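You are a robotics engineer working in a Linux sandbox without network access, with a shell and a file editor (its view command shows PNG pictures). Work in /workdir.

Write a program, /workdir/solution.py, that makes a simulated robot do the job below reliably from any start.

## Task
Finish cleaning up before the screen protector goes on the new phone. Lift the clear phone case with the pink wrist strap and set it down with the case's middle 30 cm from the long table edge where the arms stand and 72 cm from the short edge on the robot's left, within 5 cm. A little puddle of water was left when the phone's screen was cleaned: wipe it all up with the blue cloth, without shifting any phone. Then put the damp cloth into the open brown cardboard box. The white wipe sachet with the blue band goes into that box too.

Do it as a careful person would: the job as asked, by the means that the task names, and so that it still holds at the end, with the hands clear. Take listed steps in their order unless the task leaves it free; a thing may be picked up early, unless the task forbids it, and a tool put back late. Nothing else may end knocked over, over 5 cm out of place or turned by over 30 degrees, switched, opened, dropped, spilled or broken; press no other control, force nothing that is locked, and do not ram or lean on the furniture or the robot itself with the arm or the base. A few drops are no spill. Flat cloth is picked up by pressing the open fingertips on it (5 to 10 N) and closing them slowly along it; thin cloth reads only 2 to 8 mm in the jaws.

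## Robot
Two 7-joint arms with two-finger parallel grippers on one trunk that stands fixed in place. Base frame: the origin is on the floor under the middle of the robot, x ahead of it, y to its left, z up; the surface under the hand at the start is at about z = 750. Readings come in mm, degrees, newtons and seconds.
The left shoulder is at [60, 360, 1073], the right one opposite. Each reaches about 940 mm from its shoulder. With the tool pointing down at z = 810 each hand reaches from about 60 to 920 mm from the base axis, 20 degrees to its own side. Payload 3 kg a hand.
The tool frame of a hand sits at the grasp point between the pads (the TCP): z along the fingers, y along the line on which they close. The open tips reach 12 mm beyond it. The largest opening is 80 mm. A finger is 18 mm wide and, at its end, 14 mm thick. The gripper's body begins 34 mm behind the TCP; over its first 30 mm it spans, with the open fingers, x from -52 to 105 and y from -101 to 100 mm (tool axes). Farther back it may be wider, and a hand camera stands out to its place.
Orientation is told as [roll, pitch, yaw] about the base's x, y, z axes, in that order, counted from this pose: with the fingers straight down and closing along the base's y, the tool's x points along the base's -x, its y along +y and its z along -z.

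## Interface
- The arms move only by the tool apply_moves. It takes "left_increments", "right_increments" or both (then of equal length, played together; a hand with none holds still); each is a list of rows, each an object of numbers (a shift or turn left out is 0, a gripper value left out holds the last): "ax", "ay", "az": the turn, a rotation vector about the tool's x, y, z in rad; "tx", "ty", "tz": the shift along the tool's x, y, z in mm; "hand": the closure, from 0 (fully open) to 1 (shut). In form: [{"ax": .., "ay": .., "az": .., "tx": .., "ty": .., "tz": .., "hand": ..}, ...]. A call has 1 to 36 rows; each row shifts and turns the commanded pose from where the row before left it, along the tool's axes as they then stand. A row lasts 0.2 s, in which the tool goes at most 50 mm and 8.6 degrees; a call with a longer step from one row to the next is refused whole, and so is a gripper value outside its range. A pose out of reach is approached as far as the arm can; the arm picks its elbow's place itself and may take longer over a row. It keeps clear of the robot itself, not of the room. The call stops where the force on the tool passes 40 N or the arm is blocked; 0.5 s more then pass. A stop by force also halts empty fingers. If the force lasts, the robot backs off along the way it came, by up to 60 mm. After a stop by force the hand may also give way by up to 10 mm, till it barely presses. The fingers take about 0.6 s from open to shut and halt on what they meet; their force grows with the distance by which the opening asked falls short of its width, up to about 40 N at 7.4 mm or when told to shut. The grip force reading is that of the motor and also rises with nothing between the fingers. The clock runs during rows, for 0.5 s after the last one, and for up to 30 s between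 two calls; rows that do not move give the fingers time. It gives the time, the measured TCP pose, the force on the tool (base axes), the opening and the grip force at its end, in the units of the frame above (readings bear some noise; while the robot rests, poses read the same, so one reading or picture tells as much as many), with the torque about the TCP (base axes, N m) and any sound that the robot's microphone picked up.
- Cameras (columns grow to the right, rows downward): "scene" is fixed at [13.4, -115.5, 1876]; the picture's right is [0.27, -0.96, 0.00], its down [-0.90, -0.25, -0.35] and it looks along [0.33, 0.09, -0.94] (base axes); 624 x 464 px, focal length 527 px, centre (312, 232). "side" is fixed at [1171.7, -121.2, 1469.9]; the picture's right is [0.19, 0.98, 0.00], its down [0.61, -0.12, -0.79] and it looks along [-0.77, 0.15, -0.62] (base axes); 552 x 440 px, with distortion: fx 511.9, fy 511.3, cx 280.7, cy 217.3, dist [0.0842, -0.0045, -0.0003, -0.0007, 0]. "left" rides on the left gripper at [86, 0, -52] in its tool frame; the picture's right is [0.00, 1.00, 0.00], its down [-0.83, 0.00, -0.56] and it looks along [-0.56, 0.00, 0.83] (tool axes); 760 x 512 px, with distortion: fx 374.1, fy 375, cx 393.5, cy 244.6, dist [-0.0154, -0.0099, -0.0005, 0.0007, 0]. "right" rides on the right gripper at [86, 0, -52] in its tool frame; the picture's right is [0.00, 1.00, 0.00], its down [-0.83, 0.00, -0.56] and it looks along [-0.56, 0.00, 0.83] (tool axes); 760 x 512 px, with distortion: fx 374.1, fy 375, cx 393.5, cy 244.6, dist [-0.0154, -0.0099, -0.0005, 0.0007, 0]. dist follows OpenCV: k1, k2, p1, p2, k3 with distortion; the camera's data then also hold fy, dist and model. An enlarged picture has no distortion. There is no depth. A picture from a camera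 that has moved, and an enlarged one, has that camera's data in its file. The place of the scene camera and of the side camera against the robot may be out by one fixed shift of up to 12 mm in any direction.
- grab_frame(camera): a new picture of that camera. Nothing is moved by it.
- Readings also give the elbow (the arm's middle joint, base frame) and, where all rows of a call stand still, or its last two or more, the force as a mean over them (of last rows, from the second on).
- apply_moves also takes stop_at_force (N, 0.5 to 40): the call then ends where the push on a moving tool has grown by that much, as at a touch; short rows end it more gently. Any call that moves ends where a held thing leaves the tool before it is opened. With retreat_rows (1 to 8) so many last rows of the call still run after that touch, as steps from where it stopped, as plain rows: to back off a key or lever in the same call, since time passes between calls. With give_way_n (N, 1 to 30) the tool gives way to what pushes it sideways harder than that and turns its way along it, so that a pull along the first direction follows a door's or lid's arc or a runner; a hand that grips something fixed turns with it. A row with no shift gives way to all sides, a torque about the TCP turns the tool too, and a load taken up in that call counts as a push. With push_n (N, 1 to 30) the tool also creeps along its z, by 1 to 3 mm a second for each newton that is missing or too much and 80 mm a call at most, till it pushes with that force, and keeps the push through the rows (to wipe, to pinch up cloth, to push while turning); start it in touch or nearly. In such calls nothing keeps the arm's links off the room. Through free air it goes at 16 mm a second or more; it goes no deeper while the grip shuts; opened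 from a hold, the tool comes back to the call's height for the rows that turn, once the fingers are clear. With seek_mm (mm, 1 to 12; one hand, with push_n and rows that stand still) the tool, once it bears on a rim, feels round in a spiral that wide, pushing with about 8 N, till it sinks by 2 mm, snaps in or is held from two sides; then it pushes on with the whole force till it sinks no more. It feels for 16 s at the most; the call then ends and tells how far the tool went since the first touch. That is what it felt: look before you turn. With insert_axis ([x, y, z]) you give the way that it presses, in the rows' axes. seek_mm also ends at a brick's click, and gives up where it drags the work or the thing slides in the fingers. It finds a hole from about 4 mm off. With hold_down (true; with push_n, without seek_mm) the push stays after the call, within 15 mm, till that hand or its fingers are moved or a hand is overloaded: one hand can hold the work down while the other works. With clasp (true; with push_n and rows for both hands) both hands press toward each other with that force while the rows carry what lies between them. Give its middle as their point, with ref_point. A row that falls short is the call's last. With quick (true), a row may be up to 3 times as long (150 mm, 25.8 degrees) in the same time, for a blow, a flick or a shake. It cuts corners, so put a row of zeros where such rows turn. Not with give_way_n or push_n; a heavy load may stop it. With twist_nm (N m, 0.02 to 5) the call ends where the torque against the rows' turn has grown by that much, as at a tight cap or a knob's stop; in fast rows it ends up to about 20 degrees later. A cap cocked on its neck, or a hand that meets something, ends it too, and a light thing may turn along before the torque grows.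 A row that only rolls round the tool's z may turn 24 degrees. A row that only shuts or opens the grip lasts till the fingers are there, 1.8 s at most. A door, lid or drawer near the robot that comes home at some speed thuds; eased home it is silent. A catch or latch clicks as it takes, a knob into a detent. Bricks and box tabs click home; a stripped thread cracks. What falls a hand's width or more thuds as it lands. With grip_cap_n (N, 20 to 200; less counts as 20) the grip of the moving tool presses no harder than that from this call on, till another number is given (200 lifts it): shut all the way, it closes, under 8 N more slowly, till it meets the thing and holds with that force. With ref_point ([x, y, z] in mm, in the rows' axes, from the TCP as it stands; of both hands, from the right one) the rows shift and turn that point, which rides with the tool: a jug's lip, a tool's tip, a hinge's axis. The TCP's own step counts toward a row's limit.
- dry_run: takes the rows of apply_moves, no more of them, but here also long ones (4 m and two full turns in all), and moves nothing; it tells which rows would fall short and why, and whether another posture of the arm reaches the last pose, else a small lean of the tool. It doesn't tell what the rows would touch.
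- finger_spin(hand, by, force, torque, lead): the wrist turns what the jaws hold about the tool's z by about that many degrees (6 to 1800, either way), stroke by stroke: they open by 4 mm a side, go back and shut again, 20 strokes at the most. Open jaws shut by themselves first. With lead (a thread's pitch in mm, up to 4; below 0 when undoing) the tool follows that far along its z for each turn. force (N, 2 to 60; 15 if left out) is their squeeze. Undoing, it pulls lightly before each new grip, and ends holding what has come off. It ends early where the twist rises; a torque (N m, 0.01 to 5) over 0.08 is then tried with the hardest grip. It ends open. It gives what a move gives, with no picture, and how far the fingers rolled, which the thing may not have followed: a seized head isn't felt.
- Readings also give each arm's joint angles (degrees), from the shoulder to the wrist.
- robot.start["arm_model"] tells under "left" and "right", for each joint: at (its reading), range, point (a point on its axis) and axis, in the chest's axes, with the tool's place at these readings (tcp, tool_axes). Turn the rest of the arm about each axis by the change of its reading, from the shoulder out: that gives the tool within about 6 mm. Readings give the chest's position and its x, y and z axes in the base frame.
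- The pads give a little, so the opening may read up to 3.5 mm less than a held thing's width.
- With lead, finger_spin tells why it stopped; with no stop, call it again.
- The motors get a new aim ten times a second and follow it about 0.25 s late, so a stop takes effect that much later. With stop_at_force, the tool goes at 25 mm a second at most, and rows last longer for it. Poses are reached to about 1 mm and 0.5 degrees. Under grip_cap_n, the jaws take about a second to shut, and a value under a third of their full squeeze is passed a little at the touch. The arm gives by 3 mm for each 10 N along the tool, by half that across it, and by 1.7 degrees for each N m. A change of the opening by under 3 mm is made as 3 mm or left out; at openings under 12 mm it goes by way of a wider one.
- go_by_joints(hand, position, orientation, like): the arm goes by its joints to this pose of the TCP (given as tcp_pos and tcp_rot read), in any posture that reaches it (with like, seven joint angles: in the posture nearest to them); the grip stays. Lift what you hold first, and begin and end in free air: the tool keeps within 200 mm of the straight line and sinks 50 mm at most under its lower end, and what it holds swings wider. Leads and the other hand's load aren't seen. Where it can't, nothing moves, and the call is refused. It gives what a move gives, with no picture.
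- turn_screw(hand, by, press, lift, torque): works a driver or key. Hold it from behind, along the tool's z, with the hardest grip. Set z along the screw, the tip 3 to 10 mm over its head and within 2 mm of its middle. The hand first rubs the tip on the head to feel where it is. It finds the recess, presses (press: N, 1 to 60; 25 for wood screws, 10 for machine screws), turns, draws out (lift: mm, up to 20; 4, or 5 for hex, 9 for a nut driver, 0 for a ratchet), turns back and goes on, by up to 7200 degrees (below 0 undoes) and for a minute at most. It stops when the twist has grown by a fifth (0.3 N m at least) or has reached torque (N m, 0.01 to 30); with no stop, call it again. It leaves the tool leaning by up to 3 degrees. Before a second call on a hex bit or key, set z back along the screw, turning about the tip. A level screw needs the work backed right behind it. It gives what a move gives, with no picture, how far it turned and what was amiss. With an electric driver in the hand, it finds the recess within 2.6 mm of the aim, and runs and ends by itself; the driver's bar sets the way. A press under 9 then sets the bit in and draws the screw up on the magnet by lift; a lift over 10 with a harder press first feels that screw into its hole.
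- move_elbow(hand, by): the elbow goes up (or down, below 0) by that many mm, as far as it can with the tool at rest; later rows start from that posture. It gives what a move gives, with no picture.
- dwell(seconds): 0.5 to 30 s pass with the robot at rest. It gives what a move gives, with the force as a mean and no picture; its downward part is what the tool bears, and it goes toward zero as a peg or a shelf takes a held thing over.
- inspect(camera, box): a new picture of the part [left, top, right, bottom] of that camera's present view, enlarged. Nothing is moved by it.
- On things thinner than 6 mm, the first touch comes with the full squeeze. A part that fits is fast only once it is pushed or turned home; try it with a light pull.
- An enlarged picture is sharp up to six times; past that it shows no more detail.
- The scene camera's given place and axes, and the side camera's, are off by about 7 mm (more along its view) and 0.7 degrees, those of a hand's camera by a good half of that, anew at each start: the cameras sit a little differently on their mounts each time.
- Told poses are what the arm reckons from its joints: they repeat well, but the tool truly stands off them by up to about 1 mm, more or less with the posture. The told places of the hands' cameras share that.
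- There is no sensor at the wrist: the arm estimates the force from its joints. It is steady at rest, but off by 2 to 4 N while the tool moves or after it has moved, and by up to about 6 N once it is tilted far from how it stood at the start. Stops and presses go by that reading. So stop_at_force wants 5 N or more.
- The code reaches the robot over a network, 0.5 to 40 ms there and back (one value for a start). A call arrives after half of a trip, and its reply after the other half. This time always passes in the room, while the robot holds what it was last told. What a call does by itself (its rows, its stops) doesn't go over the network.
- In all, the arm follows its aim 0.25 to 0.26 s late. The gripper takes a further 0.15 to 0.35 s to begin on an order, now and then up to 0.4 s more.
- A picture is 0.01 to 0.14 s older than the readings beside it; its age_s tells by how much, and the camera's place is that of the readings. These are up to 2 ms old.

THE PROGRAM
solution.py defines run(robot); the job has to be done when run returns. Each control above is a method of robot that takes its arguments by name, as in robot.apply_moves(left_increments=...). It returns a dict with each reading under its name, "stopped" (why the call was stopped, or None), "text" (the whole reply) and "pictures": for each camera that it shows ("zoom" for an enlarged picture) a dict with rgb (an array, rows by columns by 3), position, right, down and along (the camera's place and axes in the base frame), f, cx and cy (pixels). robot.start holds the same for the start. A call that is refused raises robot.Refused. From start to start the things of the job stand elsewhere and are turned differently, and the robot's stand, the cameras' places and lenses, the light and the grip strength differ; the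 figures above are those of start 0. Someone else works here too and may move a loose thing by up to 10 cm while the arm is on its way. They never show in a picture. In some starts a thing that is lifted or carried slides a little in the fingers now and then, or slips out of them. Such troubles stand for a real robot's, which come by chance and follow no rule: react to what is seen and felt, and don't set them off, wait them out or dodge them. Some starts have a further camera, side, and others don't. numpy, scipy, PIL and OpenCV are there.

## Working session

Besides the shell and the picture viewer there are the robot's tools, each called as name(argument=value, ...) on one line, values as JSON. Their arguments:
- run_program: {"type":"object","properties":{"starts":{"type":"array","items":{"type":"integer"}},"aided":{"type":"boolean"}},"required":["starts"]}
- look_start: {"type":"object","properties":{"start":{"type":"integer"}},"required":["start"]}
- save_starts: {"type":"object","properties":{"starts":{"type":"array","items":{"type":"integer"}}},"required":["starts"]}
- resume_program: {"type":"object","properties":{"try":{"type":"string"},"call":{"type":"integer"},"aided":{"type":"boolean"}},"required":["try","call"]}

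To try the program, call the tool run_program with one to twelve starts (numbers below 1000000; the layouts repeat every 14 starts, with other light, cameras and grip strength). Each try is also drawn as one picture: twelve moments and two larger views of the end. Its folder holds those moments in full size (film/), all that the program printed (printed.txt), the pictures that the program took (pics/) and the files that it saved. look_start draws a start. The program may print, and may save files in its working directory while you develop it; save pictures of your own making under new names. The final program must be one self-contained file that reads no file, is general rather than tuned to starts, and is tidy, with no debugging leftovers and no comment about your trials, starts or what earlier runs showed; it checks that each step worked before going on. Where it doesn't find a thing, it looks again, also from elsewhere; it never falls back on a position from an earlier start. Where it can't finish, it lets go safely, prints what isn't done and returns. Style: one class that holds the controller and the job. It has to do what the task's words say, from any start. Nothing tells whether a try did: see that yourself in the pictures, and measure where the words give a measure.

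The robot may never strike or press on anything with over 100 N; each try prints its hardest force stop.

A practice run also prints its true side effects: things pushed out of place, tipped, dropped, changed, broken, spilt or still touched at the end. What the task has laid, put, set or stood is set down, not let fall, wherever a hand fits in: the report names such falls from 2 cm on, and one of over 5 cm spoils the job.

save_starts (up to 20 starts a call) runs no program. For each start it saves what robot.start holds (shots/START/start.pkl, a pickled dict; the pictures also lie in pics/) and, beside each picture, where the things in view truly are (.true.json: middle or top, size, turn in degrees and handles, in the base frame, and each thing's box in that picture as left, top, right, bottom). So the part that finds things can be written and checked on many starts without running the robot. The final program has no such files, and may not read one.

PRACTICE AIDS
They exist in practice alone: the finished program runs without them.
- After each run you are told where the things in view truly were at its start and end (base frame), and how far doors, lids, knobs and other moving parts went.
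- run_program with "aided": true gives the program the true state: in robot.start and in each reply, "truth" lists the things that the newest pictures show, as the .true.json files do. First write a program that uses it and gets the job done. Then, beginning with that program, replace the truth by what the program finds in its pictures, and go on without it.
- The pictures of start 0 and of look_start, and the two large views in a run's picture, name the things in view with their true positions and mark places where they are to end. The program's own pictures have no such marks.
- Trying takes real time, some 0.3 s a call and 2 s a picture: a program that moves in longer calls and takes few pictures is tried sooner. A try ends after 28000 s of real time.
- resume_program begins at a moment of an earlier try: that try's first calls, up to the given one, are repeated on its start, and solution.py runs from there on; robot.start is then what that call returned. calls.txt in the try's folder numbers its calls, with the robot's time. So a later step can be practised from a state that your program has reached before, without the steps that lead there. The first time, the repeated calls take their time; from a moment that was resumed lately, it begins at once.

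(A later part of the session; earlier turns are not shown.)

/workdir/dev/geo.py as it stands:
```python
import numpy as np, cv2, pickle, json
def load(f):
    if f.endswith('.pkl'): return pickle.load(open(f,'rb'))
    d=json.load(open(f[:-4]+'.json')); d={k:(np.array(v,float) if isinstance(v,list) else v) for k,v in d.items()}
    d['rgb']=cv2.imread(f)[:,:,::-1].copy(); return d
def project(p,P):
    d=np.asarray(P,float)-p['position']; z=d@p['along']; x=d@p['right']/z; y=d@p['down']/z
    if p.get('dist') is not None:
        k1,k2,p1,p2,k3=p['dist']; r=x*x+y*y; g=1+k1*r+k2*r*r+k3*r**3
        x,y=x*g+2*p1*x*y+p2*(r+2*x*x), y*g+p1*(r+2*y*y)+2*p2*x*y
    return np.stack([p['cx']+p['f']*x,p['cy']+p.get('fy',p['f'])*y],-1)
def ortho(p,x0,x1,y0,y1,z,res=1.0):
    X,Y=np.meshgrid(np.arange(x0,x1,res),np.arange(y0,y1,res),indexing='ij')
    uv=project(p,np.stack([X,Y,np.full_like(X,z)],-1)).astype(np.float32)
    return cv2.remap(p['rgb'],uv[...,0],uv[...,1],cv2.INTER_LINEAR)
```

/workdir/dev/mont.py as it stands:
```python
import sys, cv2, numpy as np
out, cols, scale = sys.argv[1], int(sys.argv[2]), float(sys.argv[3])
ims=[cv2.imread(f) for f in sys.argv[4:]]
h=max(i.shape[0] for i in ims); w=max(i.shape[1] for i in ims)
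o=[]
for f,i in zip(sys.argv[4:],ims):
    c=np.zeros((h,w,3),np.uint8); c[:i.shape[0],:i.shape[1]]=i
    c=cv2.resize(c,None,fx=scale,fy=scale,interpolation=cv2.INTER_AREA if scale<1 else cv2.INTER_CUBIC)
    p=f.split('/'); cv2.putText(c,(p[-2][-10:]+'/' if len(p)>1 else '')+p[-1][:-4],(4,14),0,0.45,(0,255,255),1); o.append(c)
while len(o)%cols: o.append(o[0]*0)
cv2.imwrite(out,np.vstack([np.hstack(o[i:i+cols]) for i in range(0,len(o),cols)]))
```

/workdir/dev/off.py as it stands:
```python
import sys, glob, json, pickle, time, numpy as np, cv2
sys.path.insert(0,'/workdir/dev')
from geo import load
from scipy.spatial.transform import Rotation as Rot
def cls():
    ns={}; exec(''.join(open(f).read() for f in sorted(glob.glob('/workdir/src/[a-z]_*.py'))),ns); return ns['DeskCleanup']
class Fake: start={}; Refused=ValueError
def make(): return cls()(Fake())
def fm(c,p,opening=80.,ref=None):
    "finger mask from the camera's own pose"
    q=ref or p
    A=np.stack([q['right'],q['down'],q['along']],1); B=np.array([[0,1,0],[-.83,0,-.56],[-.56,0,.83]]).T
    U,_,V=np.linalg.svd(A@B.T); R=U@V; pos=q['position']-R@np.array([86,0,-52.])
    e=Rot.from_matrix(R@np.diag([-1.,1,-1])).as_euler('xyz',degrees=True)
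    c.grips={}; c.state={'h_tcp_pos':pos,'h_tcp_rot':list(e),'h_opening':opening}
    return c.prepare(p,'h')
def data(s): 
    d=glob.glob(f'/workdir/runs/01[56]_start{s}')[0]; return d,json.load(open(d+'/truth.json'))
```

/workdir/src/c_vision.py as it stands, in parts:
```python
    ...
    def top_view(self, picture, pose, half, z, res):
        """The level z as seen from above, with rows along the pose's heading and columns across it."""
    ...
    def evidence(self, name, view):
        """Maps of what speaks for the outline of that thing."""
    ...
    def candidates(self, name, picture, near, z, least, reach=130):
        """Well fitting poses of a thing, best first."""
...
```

run_program(starts=[0,12,8,10])

```text
start 0: the program ran to its end; ended at 285 s after 137 calls; force stops 0; side effects: none; picture: runs/020_start0/film.png
truly, at the start (base frame, mm): clear phone case middle [572.0, 334.0, 758.0], turned -133.0 degrees; clear middle patch top [500.0, -270.0, 750.0], turned -90.0 degrees; wet wipe sachet middle [282.0, -119.0, 751.0], turned -116.0 degrees; open cardboard box middle [573.0, -20.0, 815.0], turned -90.0 degrees; microfibre cloth middle [344.0, 318.0, 751.0], its own corners [[262.0, 388.0, 751.0], [274.0, 241.0, 751.0], [421.0, 249.0, 751.0], [409.0, 396.0, 751.0]], 100% lying open; felt squeegee middle [759.0, -185.0, 753.0], turned -78.0 degrees; screen protector middle [536.0, 354.0, 751.0], turned -170.0 degrees; backing film middle [540.0, 355.0, 751.0], turned -170.0 degrees; paper sleeve middle [534.0, 369.0, 752.0]; strap collar middle [647.0, 258.0, 756.0], turned to -0.8 degrees (shut -95.0, open 95.0); wrist strap middle [643.0, 203.0, 754.0]; new phone middle [400.0, 150.0, 755.0], turned -90.0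 degrees; fitting tray middle [785.0, -20.0, 756.0], turned -2.0 degrees
truly, at the end (base frame, mm): clear phone case middle [495.0, -268.0, 756.0], turned 90.0 degrees; clear middle patch top [500.0, -270.0, 750.0], turned -90.0 degrees; wet wipe sachet middle [569.0, -18.0, 779.0], turned -92.0 degrees; open cardboard box middle [573.0, -20.0, 815.0], turned -90.0 degrees; microfibre cloth middle [581.0, -12.0, 765.0], its own corners [[546.0, 62.0, 757.0], [562.0, -58.0, 758.0], [608.0, -45.0, 756.0], [604.0, 36.0, 757.0]], 43% lying open; square card middle [300.0, -608.0, 750.0], turned -80.0 degrees; clear wrapper middle [433.0, -583.0, 752.0]; star card middle [359.0, -513.0, 751.0], turned -90.0 degrees; spare card holder middle [481.0, -691.0, 751.0], turned 96.0 degrees; trapezium card middle [336.0, -491.0, 750.0], turned -86.0 degrees; circle card middle [400.0, -503.0, 750.0], turned -90.0 degrees; triangle card middle [419.0, -481.0, 751.0], turned -54.0 degrees
truly, parts that move: strap collar turns from -95 (shut) to 95 (open) degrees: -0.8 at the start, -1.4 to 95 on the way, -0.4 at the end; strap ring turns from -55 (shut) to 105 (open) degrees: 0.1 at the start, -16.5 to 29.6 on the way, 29.6 at the end; new phone volume down key slides from 0 (shut) to 1 (open) mm: -0 at the start, -0 to -0 on the way, -0 at the end; new phone volume up key slides from 0 (shut) to 1 (open) mm: -0 at the start, -0 to -0 on the way, -0 at the end; new phone power key slides from 0 (shut) to 1 (open) mm: -0 at the start, -0 to -0 on the way, -0 at the end
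All done.
table [204.8, 450.8, -0.8] clock 284.6

start 12: the program ran to its end; ended at 213 s after 194 calls; force stops 0; side effects: none; picture: runs/020_start12/film.png
truly, at the start (base frame, mm): clear phone case middle [622.0, 234.0, 758.0], turned -133.0 degrees; clear middle patch top [550.0, -370.0, 750.0], turned -90.0 degrees; wet wipe sachet middle [376.0, -163.0, 751.0], turned -157.0 degrees; open cardboard box middle [595.0, -132.0, 815.0], turned -88.0 degrees; microfibre cloth middle [394.0, 218.0, 751.0], its own corners [[312.0, 288.0, 751.0], [324.0, 141.0, 751.0], [471.0, 149.0, 751.0], [459.0, 296.0, 751.0]], 100% lying open; screen protector middle [586.0, 254.0, 751.0], turned -170.0 degrees; backing film middle [590.0, 255.0, 751.0], turned -170.0 degrees; paper sleeve middle [584.0, 269.0, 752.0]; strap collar middle [697.0, 158.0, 756.0], turned to -0.8 degrees (shut -95.0, open 95.0); wrist strap middle [693.0, 103.0, 754.0]; silicone phone case middle [850.0, 225.0, 755.0], turned -9.0 degrees; blue phone middle [850.0, 225.0, 755.0], turned -9.0 degrees; new phone middle [450.0, 50.0, 755.0], turned -90.0 degrees; new phone volume up key middle [498.0, 12.0, 756.0], slid to -0.0 (shut 0.0, open 1.0)
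truly, at the end (base frame, mm): clear phone case middle [622.0, 234.0, 758.0], turned -133.0 degrees; clear middle patch top [550.0, -370.0, 750.0], turned -90.0 degrees; wet wipe sachet middle [376.0, -163.0, 751.0], turned -157.0 degrees; open cardboard box middle [595.0, -132.0, 815.0], turned -88.0 degrees; microfibre cloth middle [394.0, 218.0, 751.0], its own corners [[312.0, 288.0, 751.0], [324.0, 141.0, 751.0], [471.0, 149.0, 751.0], [459.0, 296.0, 751.0]], 100% lying open; strap collar middle [697.0, 158.0, 756.0], turned to -0.8 degrees (shut -95.0, open 95.0); screen protector middle [586.0, 254.0, 751.0], turned -170.0 degrees; backing film middle [590.0, 255.0, 751.0], turned -170.0 degrees; paper sleeve middle [584.0, 269.0, 752.0]; wrist strap middle [693.0, 103.0, 754.0]; silicone phone case middle [850.0, 225.0, 755.0], turned -9.0 degrees; blue phone middle [850.0, 225.0, 755.0], turned -9.0 degrees; dry wipe sachet middle [885.0, 55.0, 751.0], turned -100.0 degrees; new phone middle [450.0, 50.0, 755.0], turned -90.0 degrees; square card middle [350.0, -708.0, 750.0], turned -80.0 degrees; trapezium card middle [386.0, -591.0, 750.0], turned -86.0 degrees
truly, parts that move: strap collar turns from -95 (shut) to 95 (open) degrees: -0.8 at the start, -0.8 to -0.8 on the way, -0.8 at the end; new phone volume up key slides from 0 (shut) to 1 (open) mm: -0 at the start, -0 to -0 on the way, -0 at the end; strap ring turns from -55 (shut) to 105 (open) degrees: 0.1 at the start, 0.1 to 0.1 on the way, 0.1 at the end
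not reach its aim
Trouble: the left hand does not reach its aim
Trouble: the left hand does not reach its aim
Trouble: the left hand does not reach its aim
Trouble: the left hand does not reach its aim
Trouble: the left hand does not reach its aim
Trouble: the left hand does not reach its aim
Trouble: the left hand does not reach its aim
Trouble: the left hand does not reach its aim
Trouble: the left hand does not reach its aim
Trouble: the left hand does not reach its aim
Trouble: the left hand does not reach its aim
Trouble: the left hand does not reach its aim
Trouble: the left hand does not reach its aim
Trouble: the left hand does not reach its aim
Trouble: the left hand does not reach its aim
Trouble: the left hand does not reach its aim
Trouble: the left hand does not reach its aim
Trouble: the left hand does not reach its aim
Trouble: the left hand does not reach its aim
Trouble: the left hand does not reach its aim
Trouble: the left hand does not reach its aim
Trouble: the left hand does not reach its aim
Trouble: the left hand does not reach its aim
Trouble: the left hand does not reach its aim
Trouble: the left hand does not reach its aim
Trouble: the left hand does not reach its aim
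Trouble: the left hand does not reach its aim
Trouble: the left hand does not reach its aim
Trouble: the left hand does not reach its aim
Trouble: the left hand does not reach its aim
Not done: moving the case, wiping the phone, putting the cloth into the box, putting the sachet into the box
Traceback (most recent call last):
  File "solution.py", line 1310, in run2
    ph = self.places['phone']; p = self.look_at('left', ph, 290.0)
                                   ~~~~~~~~~~~~^^^^^^^^^^^^^^^^^^^
  File "solution.py", line 441, in look_at
    return self.look(hand, place, distance, tilt, yaw)
           ~~~~~~~~~^^^^^^^^^^^^^^^^^^^^^^^^^^^^^^^^^^
  File "solution.py", line 430, in look
    self.travel(hand, *self.viewpoint(place, distance, tilt, yaw), opening=80.0)
    ~~~~~~~~~~~^^^^^^^^^^^^^^^^^^^^^^^^^^^^^^^^^^^^^^^^^^^^^^^^^^^^^^^^^^^^^^^^^
  File "solution.py", line 296, in travel
    self.move(hand, (target[0], target[1], max(target[2], clear)), yaw, pitch, step, opening)
    ~~~~~~~~~^^^^^^^^^^^^^^^^^^^^^^^^^^^^^^^^^^^^^^^^^^^^^^^^^^^^^^^^^^^^^^^^^^^^^^^^^^^^^^^^
  File "solution.py", line 277, in move
    raise RuntimeError("the %s hand does not reach its aim" % hand)
RuntimeError: the left hand does not reach its aim
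table [257.4, 348.7, -0.5] clock 213.0

start 8: the program ran to its end; ended at 271 s after 133 calls; force stops 2, the hardest at 40 N; side effects: none; picture: runs/020_start8/film.png
truly, at the start (base frame, mm): clear phone case middle [572.0, 234.0, 758.0], turned -133.0 degrees; clear middle patch top [500.0, -370.0, 750.0], turned -90.0 degrees; wet wipe sachet middle [291.0, -172.0, 751.0], turned 104.0 degrees; open cardboard box middle [542.0, -120.0, 815.0], turned -178.0 degrees; microfibre cloth middle [344.0, 218.0, 751.0], its own corners [[262.0, 288.0, 751.0], [274.0, 141.0, 751.0], [421.0, 149.0, 751.0], [409.0, 296.0, 751.0]], 100% lying open; screen protector middle [536.0, 254.0, 751.0], turned -170.0 degrees; backing film middle [540.0, 255.0, 751.0], turned -170.0 degrees; paper sleeve middle [534.0, 269.0, 752.0]; strap collar middle [647.0, 158.0, 756.0], turned to -0.8 degrees (shut -95.0, open 95.0); wrist strap middle [643.0, 103.0, 754.0]; new phone middle [400.0, 50.0, 755.0], turned -90.0 degrees
truly, at the end (base frame, mm): clear phone case middle [501.0, -372.0, 756.0], turned -110.0 degrees; clear middle patch top [500.0, -370.0, 750.0], turned -90.0 degrees; wet wipe sachet middle [540.0, -110.0, 773.0], turned 10.0 degrees; open cardboard box middle [542.0, -120.0, 815.0], turned -178.0 degrees; microfibre cloth middle [550.0, -116.0, 763.0], its own corners [[621.0, -89.0, 757.0], [520.0, -91.0, 756.0], [494.0, -102.0, 756.0], [612.0, -135.0, 756.0]], 33% lying open; star card middle [359.0, -613.0, 751.0], turned -90.0 degrees; trapezium card middle [336.0, -591.0, 750.0], turned -86.0 degrees; square card middle [300.0, -708.0, 750.0], turned -80.0 degrees; circle card middle [400.0, -603.0, 750.0], turned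 -90.0 degrees; clear wrapper middle [433.0, -683.0, 752.0]; triangle card middle [419.0, -581.0, 751.0], turned -54.0 degrees; card holder middle [461.0, -557.0, 752.0], turned -92.0 degrees; spare card holder middle [481.0, -791.0, 751.0], turned 96.0 degrees
truly, parts that move: strap collar turns from -95 (shut) to 95 (open) degrees: -0.8 at the start, -5.3 to 94.9 on the way, -0.5 at the end; strap ring turns from -55 (shut) to 105 (open) degrees: 0.1 at the start, -21.9 to 23.3 on the way, 23.3 at the end; new phone volume up key slides from 0 (shut) to 1 (open) mm: -0 at the start, -0 to -0 on the way, -0 at the end; new phone volume down key slides from 0 (shut) to 1 (open) mm: -0 at the start, -0 to -0 on the way, -0 at the end; new phone power key slides from 0 (shut) to 1 (open) mm: -0 at the start, -0 to -0 on the way, -0 at the end
Trouble: the sachet slipped out of the fingers
All done.
table [201.0, 350.0, 0.0] clock 271.1

start 10: the program ran to its end; ended at 524 s after 229 calls; force stops 2, the hardest at 40 N; side effects: clear case on the floor; strap on the floor; clear case was dropped, not set down; clear phone case was let fall 87 cm into its place; picture: runs/020_start10/film.png
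truly, at the start (base frame, mm): clear phone case middle [622.0, 284.0, 758.0], turned -133.0 degrees; clear middle patch top [550.0, -320.0, 750.0], turned -90.0 degrees; wet wipe sachet middle [277.0, 91.0, 751.0], turned 80.0 degrees; open cardboard box middle [513.0, -101.0, 815.0], turned 175.0 degrees; microfibre cloth middle [394.0, 268.0, 751.0], its own corners [[312.0, 338.0, 751.0], [324.0, 191.0, 751.0], [471.0, 199.0, 751.0], [459.0, 346.0, 751.0]], 100% lying open; paper sleeve middle [584.0, 319.0, 752.0]; screen protector middle [586.0, 304.0, 751.0], turned -170.0 degrees; backing film middle [590.0, 305.0, 751.0], turned -170.0 degrees; new phone middle [450.0, 100.0, 755.0], turned -90.0 degrees; felt squeegee middle [809.0, -235.0, 753.0], turned -78.0 degrees; strap ring middle [690.0, 225.0, 756.0], turned to 0.1 degrees (shut -55.0, open 105.0); strap collar middle [697.0, 208.0, 756.0], turned to -0.8 degrees (shut -95.0, open 95.0); fitting tray middle [835.0, -70.0, 756.0], turned -2.0 degrees; wrist strap middle [693.0, 153.0, 754.0]
truly, at the end (base frame, mm): clear phone case middle [350.0, -363.0, 6.0], turned -144.0 degrees; clear middle patch top [550.0, -320.0, 750.0], turned -90.0 degrees; wet wipe sachet middle [516.0, -98.0, 774.0], turned -96.0 degrees; open cardboard box middle [513.0, -101.0, 815.0], turned 175.0 degrees; microfibre cloth middle [516.0, -92.0, 764.0], its own corners [[496.0, -110.0, 756.0], [571.0, -95.0, 757.0], [588.0, -62.0, 758.0], [455.0, -70.0, 757.0]], 38% lying open; square card middle [350.0, -658.0, 750.0], turned -80.0 degrees; star card middle [409.0, -563.0, 751.0], turned -90.0 degrees; trapezium card middle [386.0, -541.0, 750.0], turned -86.0 degrees; clear wrapper middle [483.0, -633.0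, 752.0]; circle card middle [450.0, -553.0, 750.0], turned -90.0 degrees; triangle card middle [469.0, -531.0, 751.0], turned -54.0 degrees
truly, parts that move: strap ring turns from -55 (shut) to 105 (open) degrees: 0.1 at the start, -17 to 7.4 on the way, 7.4 at the end; strap collar turns from -95 (shut) to 95 (open) degrees: -0.8 at the start, -1.3 to 85 on the way, 19.3 at the end; new phone volume up key slides from 0 (shut) to 1 (open) mm: -0 at the start, -0 to -0 on the way, -0 at the end; new phone volume down key slides from 0 (shut) to 1 (open) mm: -0 at the start, -0 to -0 on the way, -0 at the end; new phone power key slides from 0 (shut) to 1 (open) mm: -0 at the start, -0 to -0 on the way, -0 at the end
Trouble: the case slipped out of the fingers
Trouble: the case was not found
Trouble: the case was not found
Trouble: the case was not found
Trouble: the case was not found
Not done: moving the case
table [254.0, 399.0, 0.0] clock 523.9
```

```bash
cd /workdir; for s in 0 8 10; do echo == $s; cut -c1-200 runs/020_start$s/trace.txt; done; echo; head -12 runs/020_start12/trace.txt | cut -c1-250; python3 dev/mont.py view/m1.png 3 1 runs/020_start{0,8,10}/final.png; python3 dev/mont.py view/m2.png 2 0.8 runs/020_start{0,8,10}/screens.png;  python3 dev/mont.py view/m1.png 1 1 view/m1.png view/m2.png
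```

```text
== 0
19 survey((case,phone,cloth,sachet)) -> None
37 calibrate(left) -> pic err [1.0, -4.0]
37 find(case) -> ([572.3, 334.6, -43.4],pic)
37 plan_case -> (left,[45.0, 41.0],0,[495.3, -266.1, -180.0])
44 hover(left,case) -> [573.3, 334.6, -43.4]
53 touch_down -> 764.1
56 take(left,case) -> None open 1.3
76 touch_down -> 766.1
97 calibrate(right) -> pic err [-0.0, 1.0]
97 find(case) -> ([490.3, -268.1, -180.0],pic)
107 find(phone) -> ([400.3, 149.6, -1.2],pic)
110 find(cloth) -> ([343.6, 317.1, 0.0],pic)
116 hover(left,cloth) -> [344.5, 317.9, 3.0]
124 touch_down -> 763.8
133 take(left,cloth) -> None open 2.2
141 check_screen -> 2437mm2 [400.3, 153.6, -0.0] 
141 plan_sweep -> (345.0,n=13) [[-64,-6],[-64,28],[64,28],[64,17],[-64,17],[-64,5],[64,5],[64,-6],[-64,-6],[-64,-18],[51,-18],[38,-29],[-64,-29]]
153 touch_down -> 773.8
200 check_screen -> 0mm2 [399.3, 152.6, -0.0] 
210 hover_over_box -> None [571.0, -21.0, 90.5]
218 cloth_clings -> False
228 shows_in_box(cloth) -> True
231 find(sachet) -> ([281.3, -119.4, 334.5],pic)
236 hover(right,sachet) -> [279.3, -120.4, 334.5]
242 touch_down -> 762.6
244 take(right,sachet) -> None open 49.1
259 hover_over_box -> None [571.0, -19.0, 90.5]
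270 shows_in_box(sachet) -> True
272 find(case) -> ([489.3, -268.1, -180.0],pic)
== 8
19 survey((case,phone,cloth,sachet)) -> None
36 calibrate(left) -> pic err [-1.5, -1.5]
36 find(case) -> ([573.2, 234.7, -42.8],pic)
36 plan_case -> (right,[45.0, -41.0],0,[501.0, -370.0, -20.0])
51 hover(right,case) -> [578.2, 232.7, -43.4]
60 touch_down -> 762.8
63 take(right,case) -> None open 1.0
87 touch_down -> 764.0
99 calibrate(right) -> pic err [-0.5, 1.5]
99 find(case) -> ([500.5, -371.5, -20.0],pic)
108 find(phone) -> ([400.7, 51.2, -0.0],pic)
110 find(cloth) -> ([345.5, 218.6, 3.6],pic)
115 hover(left,cloth) -> [344.2, 219.1, 3.0]
122 touch_down -> 763.6
123 stop: stopped in row 4 (left hand): the force on the tool passed its limit at 40 N (the readings are from after the  80.1
124 stop: stopped in row 1 (left hand): the force on the tool passed its limit at 40 N (the readings are from after the  73.8
127 take(left,cloth) -> None open 1.8
135 check_screen -> 2644mm2 [399.7, 45.2, -0.6] 
135 plan_sweep -> (329.4,n=13) [[-64,-6],[-64,29],[48,29],[47,17],[-64,17],[-64,6],[42,6],[42,-6],[-64,-6],[-64,-17],[31,-17],[-8,-29],[-64,-29]]
148 touch_down -> 774.5
181 check_screen -> 0mm2 [400.7, 51.2, 0.6] 
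194 hover_over_box -> None [544.0, -117.0, 3.0]
202 cloth_clings -> False
214 shows_in_box(cloth) -> True
217 find(sachet) -> ([289.7, -170.8, 193.0],pic)
224 hover(right,sachet) -> [289.7, -172.8, 193.0]
230 touch_down -> 762.6
232 take(right,sachet) -> None open 49.0
248 hover_over_box -> None [541.0, -115.0, 3.0]
250 ! play RuntimeError('the sachet slipped out of the fingers') {'left': ([332.7, 650.7, 1147.7], 80.1), 'right': ([541.5, -114.5, 893.4], 0.0)}
     None
256 shows_in_box(sachet) -> True
259 find(case) -> ([500.5, -371.5, -20.0],pic)
== 10
19 survey((case,phone,cloth,sachet)) -> None
43 calibrate(left) -> pic err [3.5, -1.5]
43 find(case) -> ([617.0, 285.5, -42.2],pic)
43 plan_case -> (left,[25.0, 41.0],0,[389.0, -386.0, 30.0])
50 hover(left,case) -> None
58 touch_down -> 764.3
61 take(left,case) -> None open 1.4
74 ! play RuntimeError('the case slipped out of the fingers') {'left': ([266.9, -148.6, 915.7], 0.0), 'right': ([327.3, -649.3, 1147.5], 80.0)}
     None
103 survey((case)) -> None
128 survey((case)) -> None
128 ! find LookupError('the case was not found') 
155 survey((case)) -> None
181 survey((case)) -> None
181 ! find LookupError('the case was not found') 
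196 find(phone) -> ([448.5, 99.0, -1.0],pic)
198 find(cloth) -> ([394.1, 266.5, 4.1],pic)
203 hover(left,cloth) -> [393.1, 266.5, 3.6]
211 touch_down -> 763.4
212 stop: stopped in row 4 (left hand): the force on the tool passed its limit at 40 N (the readings are from after the  79.7
214 stop: stopped in row 4 (left hand): the force on the tool passed its limit at 40 N (the readings are from after the  58.8
219 take(left,cloth) -> None open 2.5
227 check_screen -> 2269mm2 [449.5, 105.0, 0.6] 
227 plan_sweep -> (300.6,n=13) [[48,-6],[48,29],[-64,29],[-64,17],[48,17],[48,6],[-64,6],[-64,-6],[48,-6],[48,-17],[-64,-17],[-64,-29],[37,-29]]
241 touch_down -> 774.9
284 check_screen -> 116mm2 [455.5, 103.0, 0.6] 
284 plan_sweep -> (315.6,n=13) [[-63,-7],[-63,18],[0,18],[0,10],[-63,9],[-63,1],[1,1],[0,-8],[-63,-7],[-63,-16],[1,-16],[-6,-24],[-63,-25]]
295 touch_down -> 774.2
323 check_screen -> 0mm2 [449.5, 94.0, 1.8] 
328 hover_over_box -> None [517.0, -95.0, -5.0]
336 cloth_clings -> False
346 shows_in_box(cloth) -> True
354 find(sachet) -> ([276.9, 89.7, 170.0],pic)
362 hover(left,sachet) -> [277.9, 88.7, 168.5]
368 touch_down -> 762.5
370 take(left,sachet) -> None open 54.1
389 hover_over_box -> None [516.0, -95.0, -5.0]
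407 shows_in_box(sachet) -> True
425 survey((case)) -> None
452 survey((case)) -> None
452 ! find LookupError('the case was not found') 
475 survey((case)) -> None
502 survey((case)) -> None
502 ! find LookupError('the case was not found') 

19 survey((case,phone,cloth,sachet)) -> None
50 calibrate(left) -> pic err [-1.0, -0.0]
50 find(case) -> ([615.9, 236.6, -42.8],pic)
50 plan_case -> (left,[0.0, 41.0],0,[356.5, -332.1, 0.0])
57 ! hover RuntimeError('the case has been moved') 
86 survey((case)) -> None
111 ! find RuntimeError('the left hand does not reach its aim') 
114 ! find RuntimeError('the left hand does not reach its aim') 
116 ! find RuntimeError('the left hand does not reach its aim') 
118 ! find RuntimeError('the left hand does not reach its aim') 
120 ! find RuntimeError('the left hand does not reach its aim') 
122 ! find RuntimeError('the left hand does not reach its aim') 
```

View /workdir/view/m1.png

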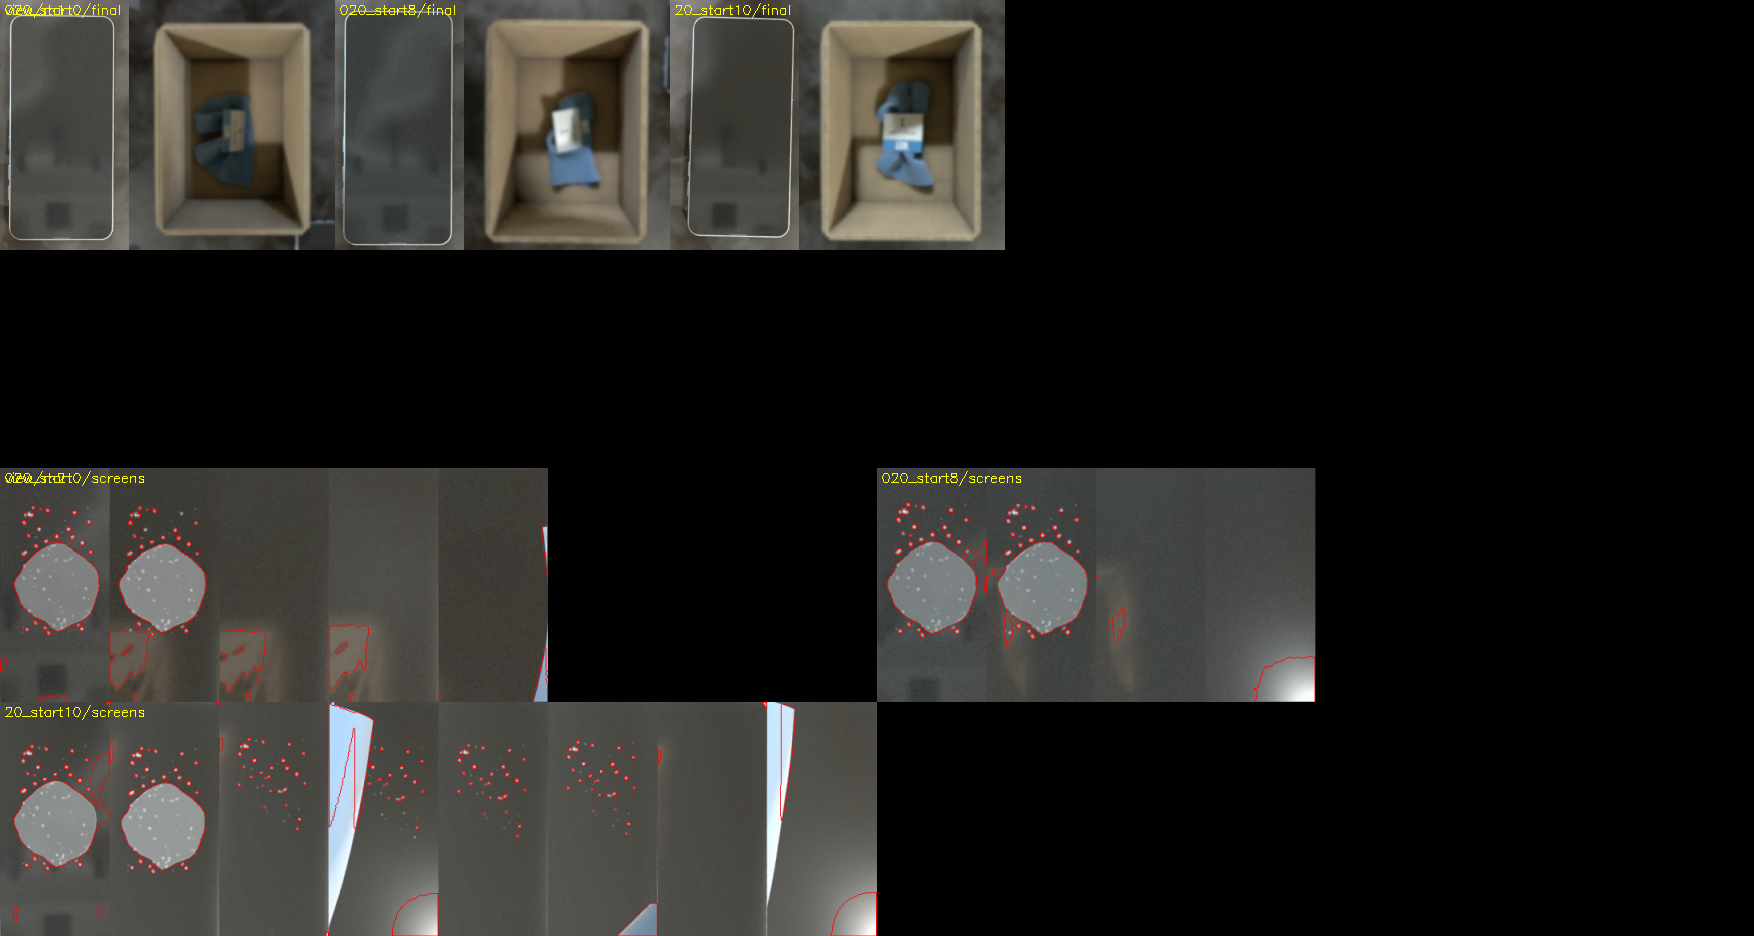

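```bash
cd /workdir && ls runs/020_start12/pics | grep png | tr '\n' ' '; echo; ls runs/020_start10/pics | grep png | head -14| tr '\n' ' '; ls runs/020_start10/film runs/020_start12/film | tr '\n' ' '; sed -n 15,48p runs/020_start12/calls.txt | tr '\n' ';'; echo; sed -n 18,36p runs/020_start10/calls.txt | tr '\n' ';'
```

```text
000_left.png 000_right.png 000_scene.png 000_side.png 003_left.png 006_left.png 010_right.png 012_right.png 015_right.png 019_left.png 022_left.png 024_left.png 027_left.png 031_left.png 038_left.png 043_left.png 045_left.png 048_left.png 050_left.png 054_right.png 056_right.png 060_left.png 063_left.png 
000_left.png 000_right.png 000_scene.png 000_side.png 004_left.png 006_left.png 010_right.png 012_right.png 015_right.png 019_left.png 022_left.png 026_left.png 048_right.png 051_right.png runs/020_start10/film: 00_0s.png 01_34s.png 02_58s.png 03_83s.png 04_101s.png 05_150s.png 06_192s.png 07_248s.png 08_295s.png 09_368s.png 10_439s.png 11_524s.png  runs/020_start12/film: 00_0s.png 01_13s.png 02_42s.png 03_56s.png 04_69s.png 05_100s.png 06_114s.png 07_134s.png 08_149s.png 09_166s.png 10_195s.png 11_213s.png 15 39.3 s grab_frame;16 42.1 s apply_moves;17 42.1 s grab_frame;18 44.8 s apply_moves;19 44.8 s grab_frame;20 49.6 s apply_moves;21 49.6 s grab_frame;22 55.7 s apply_moves;23 57.2 s apply_moves;24 57.2 s grab_frame;25 59.1 s apply_moves;26 60.3 s dwell;27 62.6 s apply_moves;28 63.9 s apply_moves;29 66.1 s apply_moves;30 66.2 s grab_frame;31 69.1 s apply_moves;32 69.8 s apply_moves;33 70.5 s apply_moves;34 70.5 s grab_frame;35 73.2 s apply_moves;36 73.2 s grab_frame;37 76.5 s apply_moves;38 76.5 s grab_frame;39 78.1 s apply_moves;40 78.1 s grab_frame;41 81.0 s apply_moves;42 84.6 s apply_moves;43 84.6 s grab_frame;44 86.1 s apply_moves;45 86.1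 s grab_frame;46 100.3 s apply_moves;47 104.4 s apply_moves;48 104.4 s grab_frame;
18 48.1 s apply_moves;19 49.7 s apply_moves;20 49.7 s grab_frame;21 52.1 s apply_moves;22 58.4 s apply_moves;23 59.1 s apply_moves;24 60.9 s apply_moves;25 62.2 s apply_moves;26 63.9 s apply_moves;27 67.5 s apply_moves;28 69.0 s apply_moves;29 72.0 s apply_moves;30 73.6 s dwell;31 74.9 s apply_moves;32 76.1 s dwell;33 77.5 s apply_moves;34 78.2 s apply_moves;35 82.8 s apply_moves;36 85.9 s apply_moves;
```

View /workdir/runs/020_start12/film.png

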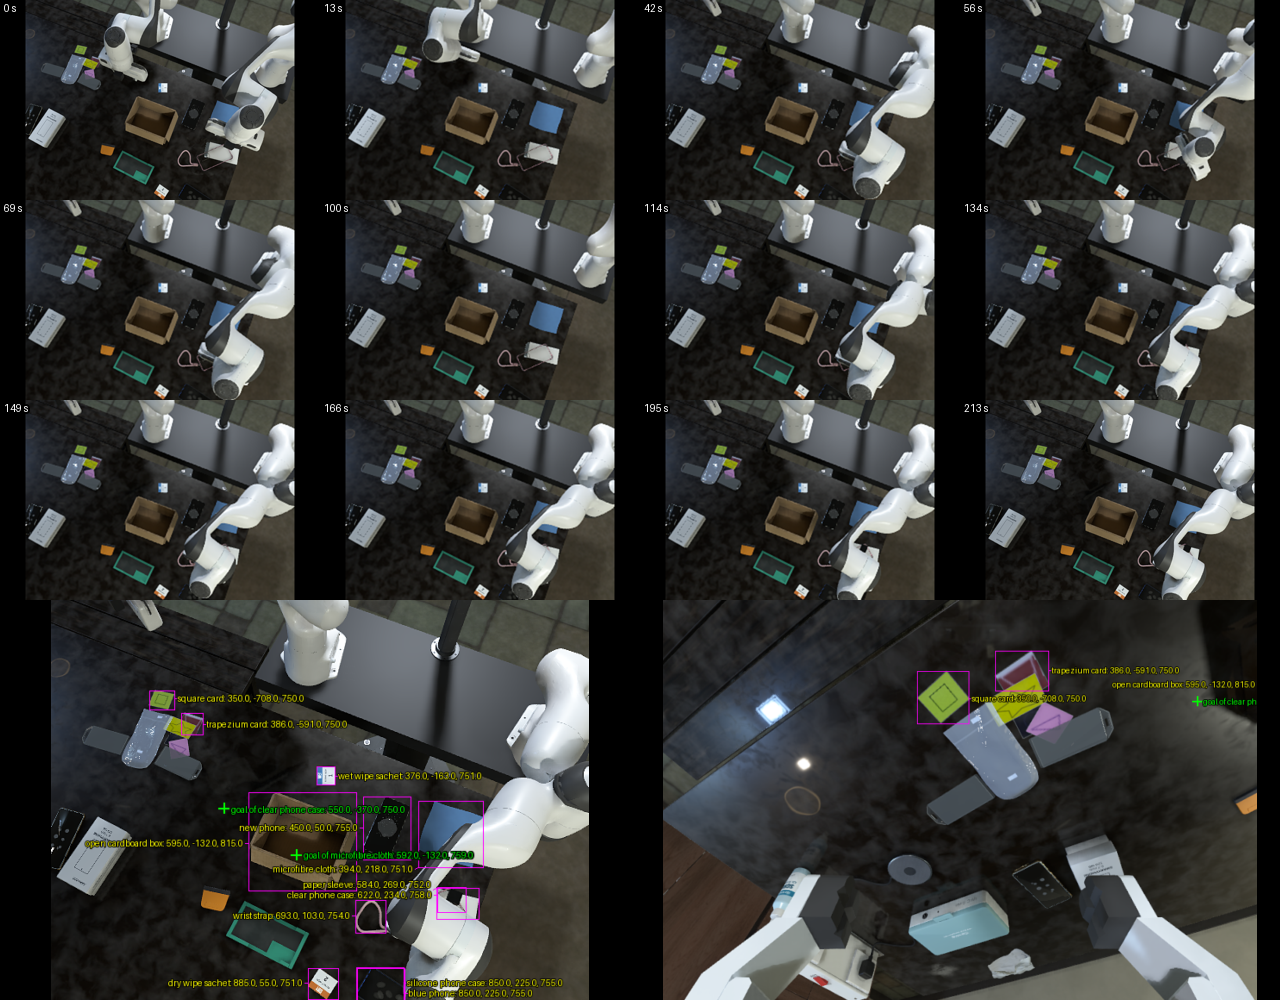

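```bash
cd /workdir && python3 dev/mont.py view/m1.png 3 0.6 runs/020_start12/pics/{019,022,024,027,031,038}_left.png runs/020_start10/pics/{019,022,026}_left.png; for i in 019 022 024 027 031 038 043 045 060 063; do python3 -c "
import json;d=json.load(open('runs/020_start12/pics/${i}_left.json'));print($i,d['position'],d['along'],d['right'])"; done
```

```text
  File "<string>", line 2
    import json;d=json.load(open('runs/020_start12/pics/019_left.json'));print(019,d['position'],d['along'],d['right'])
                                                                               ^
SyntaxError: leading zeros in decimal integer literals are not permitted; use an 0o prefix for octal integers
  File "<string>", line 2
    import json;d=json.load(open('runs/020_start12/pics/022_left.json'));print(022,d['position'],d['along'],d['right'])
                                                                               ^
SyntaxError: leading zeros in decimal integer literals are not permitted; use an 0o prefix for octal integers
  File "<string>", line 2
    import json;d=json.load(open('runs/020_start12/pics/024_left.json'));print(024,d['position'],d['along'],d['right'])
                                                                               ^
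SyntaxError: leading zeros in decimal integer literals are not permitted; use an 0o prefix for octal integers
  File "<string>", line 2
    import json;d=json.load(open('runs/020_start12/pics/027_left.json'));print(027,d['position'],d['along'],d['right'])
                                                                               ^
SyntaxError: leading zeros in decimal integer literals are not permitted; use an 0o prefix for octal integers
  File "<string>", line 2
    import json;d=json.load(open('runs/020_start12/pics/031_left.json'));print(031,d['position'],d['along'],d['right'])
                                                                               ^
SyntaxError: leading zeros in decimal integer literals are not permitted; use an 0o prefix for octal integers
  File "<string>", line 2
    import json;d=json.load(open('runs/020_start12/pics/038_left.json'));print(038,d['position'],d['along'],d['right'])
                                                                               ^
SyntaxError: leading zeros in decimal integer literals are not permitted; use an 0o prefix for octal integers
  File "<string>", line 2
    import json;d=json.load(open('runs/020_start12/pics/043_left.json'));print(043,d['position'],d['along'],d['right'])
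                                                                               ^
SyntaxError: leading zeros in decimal integer literals are not permitted; use an 0o prefix for octal integers
  File "<string>", line 2
    import json;d=json.load(open('runs/020_start12/pics/045_left.json'));print(045,d['position'],d['along'],d['right'])
                                                                               ^
SyntaxError: leading zeros in decimal integer literals are not permitted; use an 0o prefix for octal integers
  File "<string>", line 2
    import json;d=json.load(open('runs/020_start12/pics/060_left.json'));print(060,d['position'],d['along'],d['right'])
                                                                               ^
SyntaxError: leading zeros in decimal integer literals are not permitted; use an 0o prefix for octal integers
  File "<string>", line 2
    import json;d=json.load(open('runs/020_start12/pics/063_left.json'));print(063,d['position'],d['along'],d['right'])
                                                                               ^
SyntaxError: leading zeros in decimal integer literals are not permitted; use an 0o prefix for octal integers
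```

View /workdir/view/m1.png

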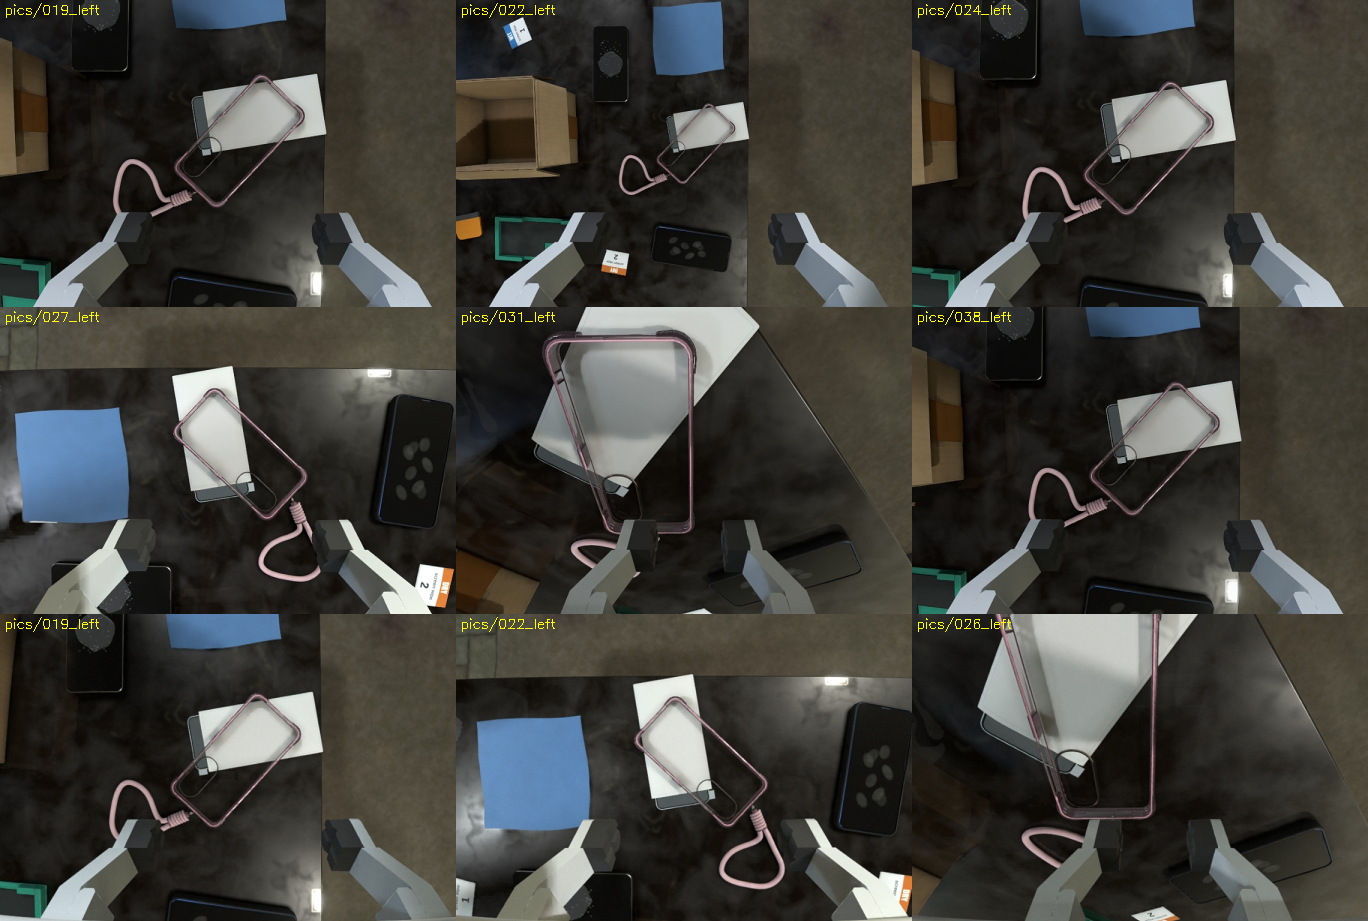

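```bash
cd /workdir && cat >> dev/off.py <<'EOF'
def pic(c,path,opening=80.):
    d=json.load(open(path[:-4]+'.json')); p={k:(np.array(v,float) if isinstance(v,list) and k!='model' else v) for k,v in d.items()}
    p['rgb']=cv2.imread(path)[...,::-1].copy(); return fm(c,p,opening)
EOF
cat > dev/t12.py <<'EOF'
from off import *
c=make(); c.table=np.array([250,350,0.]); ims=[]
for s,y,ns in ((12,234,('019','024','027','031','038','043')),(10,284,('019','022','026'))):
  for n in ns:
    p=pic(c,f'runs/020_start{s}/pics/{n}_left.png',32 if n in('031','026') else 80); near=np.array([622,y,-43.])
    r=c.candidates('case',p,near,c.TABLE+9,0.1)
    print(s,n,np.round(p['position']),[(round(float(a),2),np.round(b,0).tolist()) for a,b in r])
    v=c.top_view(p,near,(110,70),c.TABLE+9,1.0); e=c.evidence('case',v)[0]
    ims.append(np.vstack([np.clip(v['rgb'][...,::-1]*1.5,0,255),np.dstack([e*255]*3)]).astype(np.uint8))
cv2.imwrite('view/m1.png',np.hstack(ims))
EOF
python3 dev/t12.py
```

```text
12 019 [ 627.  229. 1040.] [(0.39, [616.0, 236.0, 137.0]), (0.3, [618.0, 172.0, 46.0]), (0.3, [677.0, 289.0, 137.0])]
12 024 [ 620.  232. 1039.] [(0.4, [616.0, 236.0, 137.0]), (0.3, [618.0, 172.0, 46.0]), (0.3, [677.0, 289.0, 137.0])]
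12 027 [ 617.  234. 1038.] [(0.4, [615.0, 236.0, 137.0]), (0.3, [617.0, 173.0, 47.0]), (0.3, [675.0, 290.0, 137.0])]
12 031 [582. 324. 886.] [(0.4, [627.0, 225.0, 136.0]), (0.28, [676.0, 291.0, 137.0]), (0.27, [565.0, 223.0, 47.0])]
12 038 [ 627.  226. 1039.] [(0.39, [616.0, 235.0, 137.0]), (0.3, [618.0, 172.0, 46.0]), (0.3, [677.0, 289.0, 137.0])]
12 043 [ 626.  226. 1224.] [(0.47, [620.0, 233.0, 137.0]), (0.31, [618.0, 172.0, 46.0]), (0.3, [676.0, 289.0, 137.0])]
10 019 [ 620.  285. 1040.] [(0.41, [616.0, 289.0, 138.0]), (0.31, [617.0, 226.0, 46.0]), (0.3, [675.0, 343.0, 137.0])]
10 022 [ 616.  288. 1040.] [(0.41, [620.0, 287.0, 138.0]), (0.3, [622.0, 224.0, 47.0]), (0.3, [678.0, 342.0, 137.0])]
10 026 [600. 356. 886.] [(0.27, [687.0, 336.0, 137.0]), (0.26, [619.0, 288.0, 137.0]), (0.23, [582.0, 220.0, 138.0])]
```

View /workdir/view/m1.png

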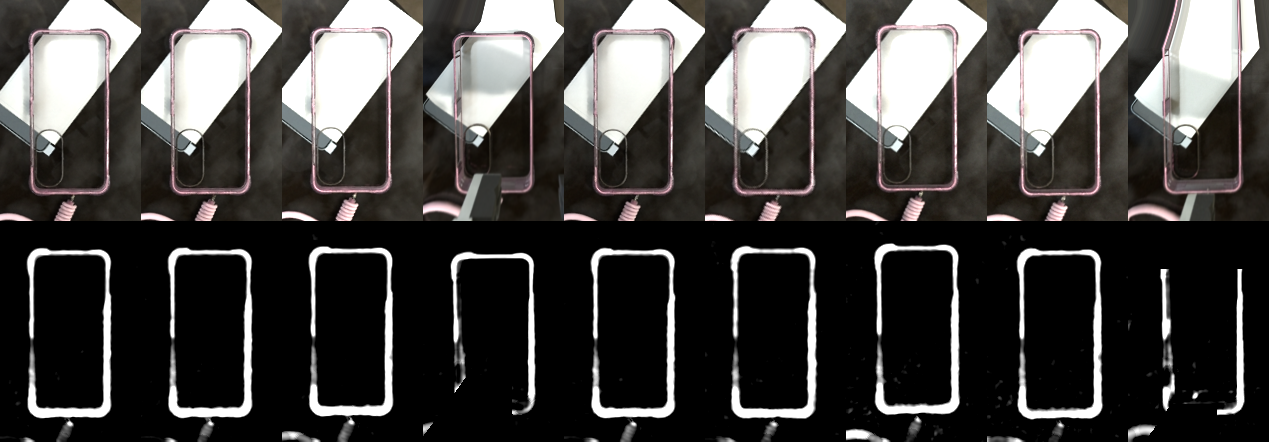

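```bash
cd /workdir && python3 - <<'EOF'
import json,glob
seen={}
for f in sorted(glob.glob('shots/*/pics/*.true.json')):
    d=json.load(open(f)); items=d if isinstance(d,list) else d.get('things',d)
    if isinstance(items,dict): items=[dict(v,name=k) for k,v in items.items() if isinstance(v,dict)]
    for it in items:
        if it.get('name') in('clear phone case','new phone','open cardboard box','wet wipe sachet','microfibre cloth'):
            seen.setdefault((it['name'],str(it.get('size'))),set()).add(int(f.split('/')[1]))
for k,v in sorted(seen.items()): print(k,sorted(v))
EOF
cat dev/t6.py | head -40
```

```text
('clear phone case', '[85.0, 173.0, 11.0]') [0, 1, 2, 3, 4, 5, 6, 7, 8, 9, 10, 11, 12, 13]
('microfibre cloth', 'None') [0, 1, 2, 3, 4, 5, 6, 7, 8, 9, 10, 11, 12, 13]
('new phone', '[76.0, 164.0, 10.0]') [0, 3, 4, 5, 7, 8, 10, 11, 12]
('open cardboard box', '[245.0, 188.0, 130.0]') [0, 1, 2, 3, 4, 5, 6, 7, 8, 9, 10, 11, 12, 13]
('wet wipe sachet', '[55.0, 50.0, 3.0]') [0, 1, 2, 3, 4, 5, 6, 7, 8, 9, 10, 11, 12, 13]
from off import *
import os
c=make()
for s in map(int,sys.argv[1:]):
    d,T=data(s); t0=time.time()
    ph=T['sachet']['new phone']['centre']; c.table=np.array([ph[0]-200,ph[1]+300,0]); out=f'{s} '
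    for n,key,f,off,per,op in (('case','clear phone case',c.see_case,90,360,80),('case_h','clear phone case',c.see_case,90,360,30),('phone','new phone',c.see_phone,90,180,80),('cloth_h','microfibre cloth',c.see_cloth,0,90,80),('phone','microfibre cloth',c.see_cloth,0,90,80),*[(k,'wet wipe sachet',c.see_sachet,90,360,80) for k in ('sachet','sachet_h0','sachet_h830','sachet_h785')]):
        if not os.path.exists(f'{d}/{n}.pkl'): continue
        p=fm(c,load(f'{d}/{n}.pkl'),op); g=T[n][key]
        r=f(p,np.array([g['centre'][0]+5,g['centre'][1]-6,g.get('yaw',0)+off]))
        out+=' %s '%n+('-' if r is None else '%.2f(%.0f,%.0f,%.0f)'%(r[0],r[1][0]-g['centre'][0],r[1][1]-g['centre'][1],c.wrap(r[1][2]-g.get('yaw',0)-off,per)))
    for n in ('L2','R2'):
        r=c.see_sachet(fm(c,load(f'{d}/{n}.pkl'))); g=T['R2'].get('wet wipe sachet',T['sachet']['wet wipe sachet'])
        out+=' %s '%n+('-' if r is None else '%.2f(%.0f,%.0f)'%(r[0],r[1][0]-g['centre'][0],r[1][1]-g['centre'][1]))
    print(out,'%.1fs'%(time.time()-t0),flush=True)
```

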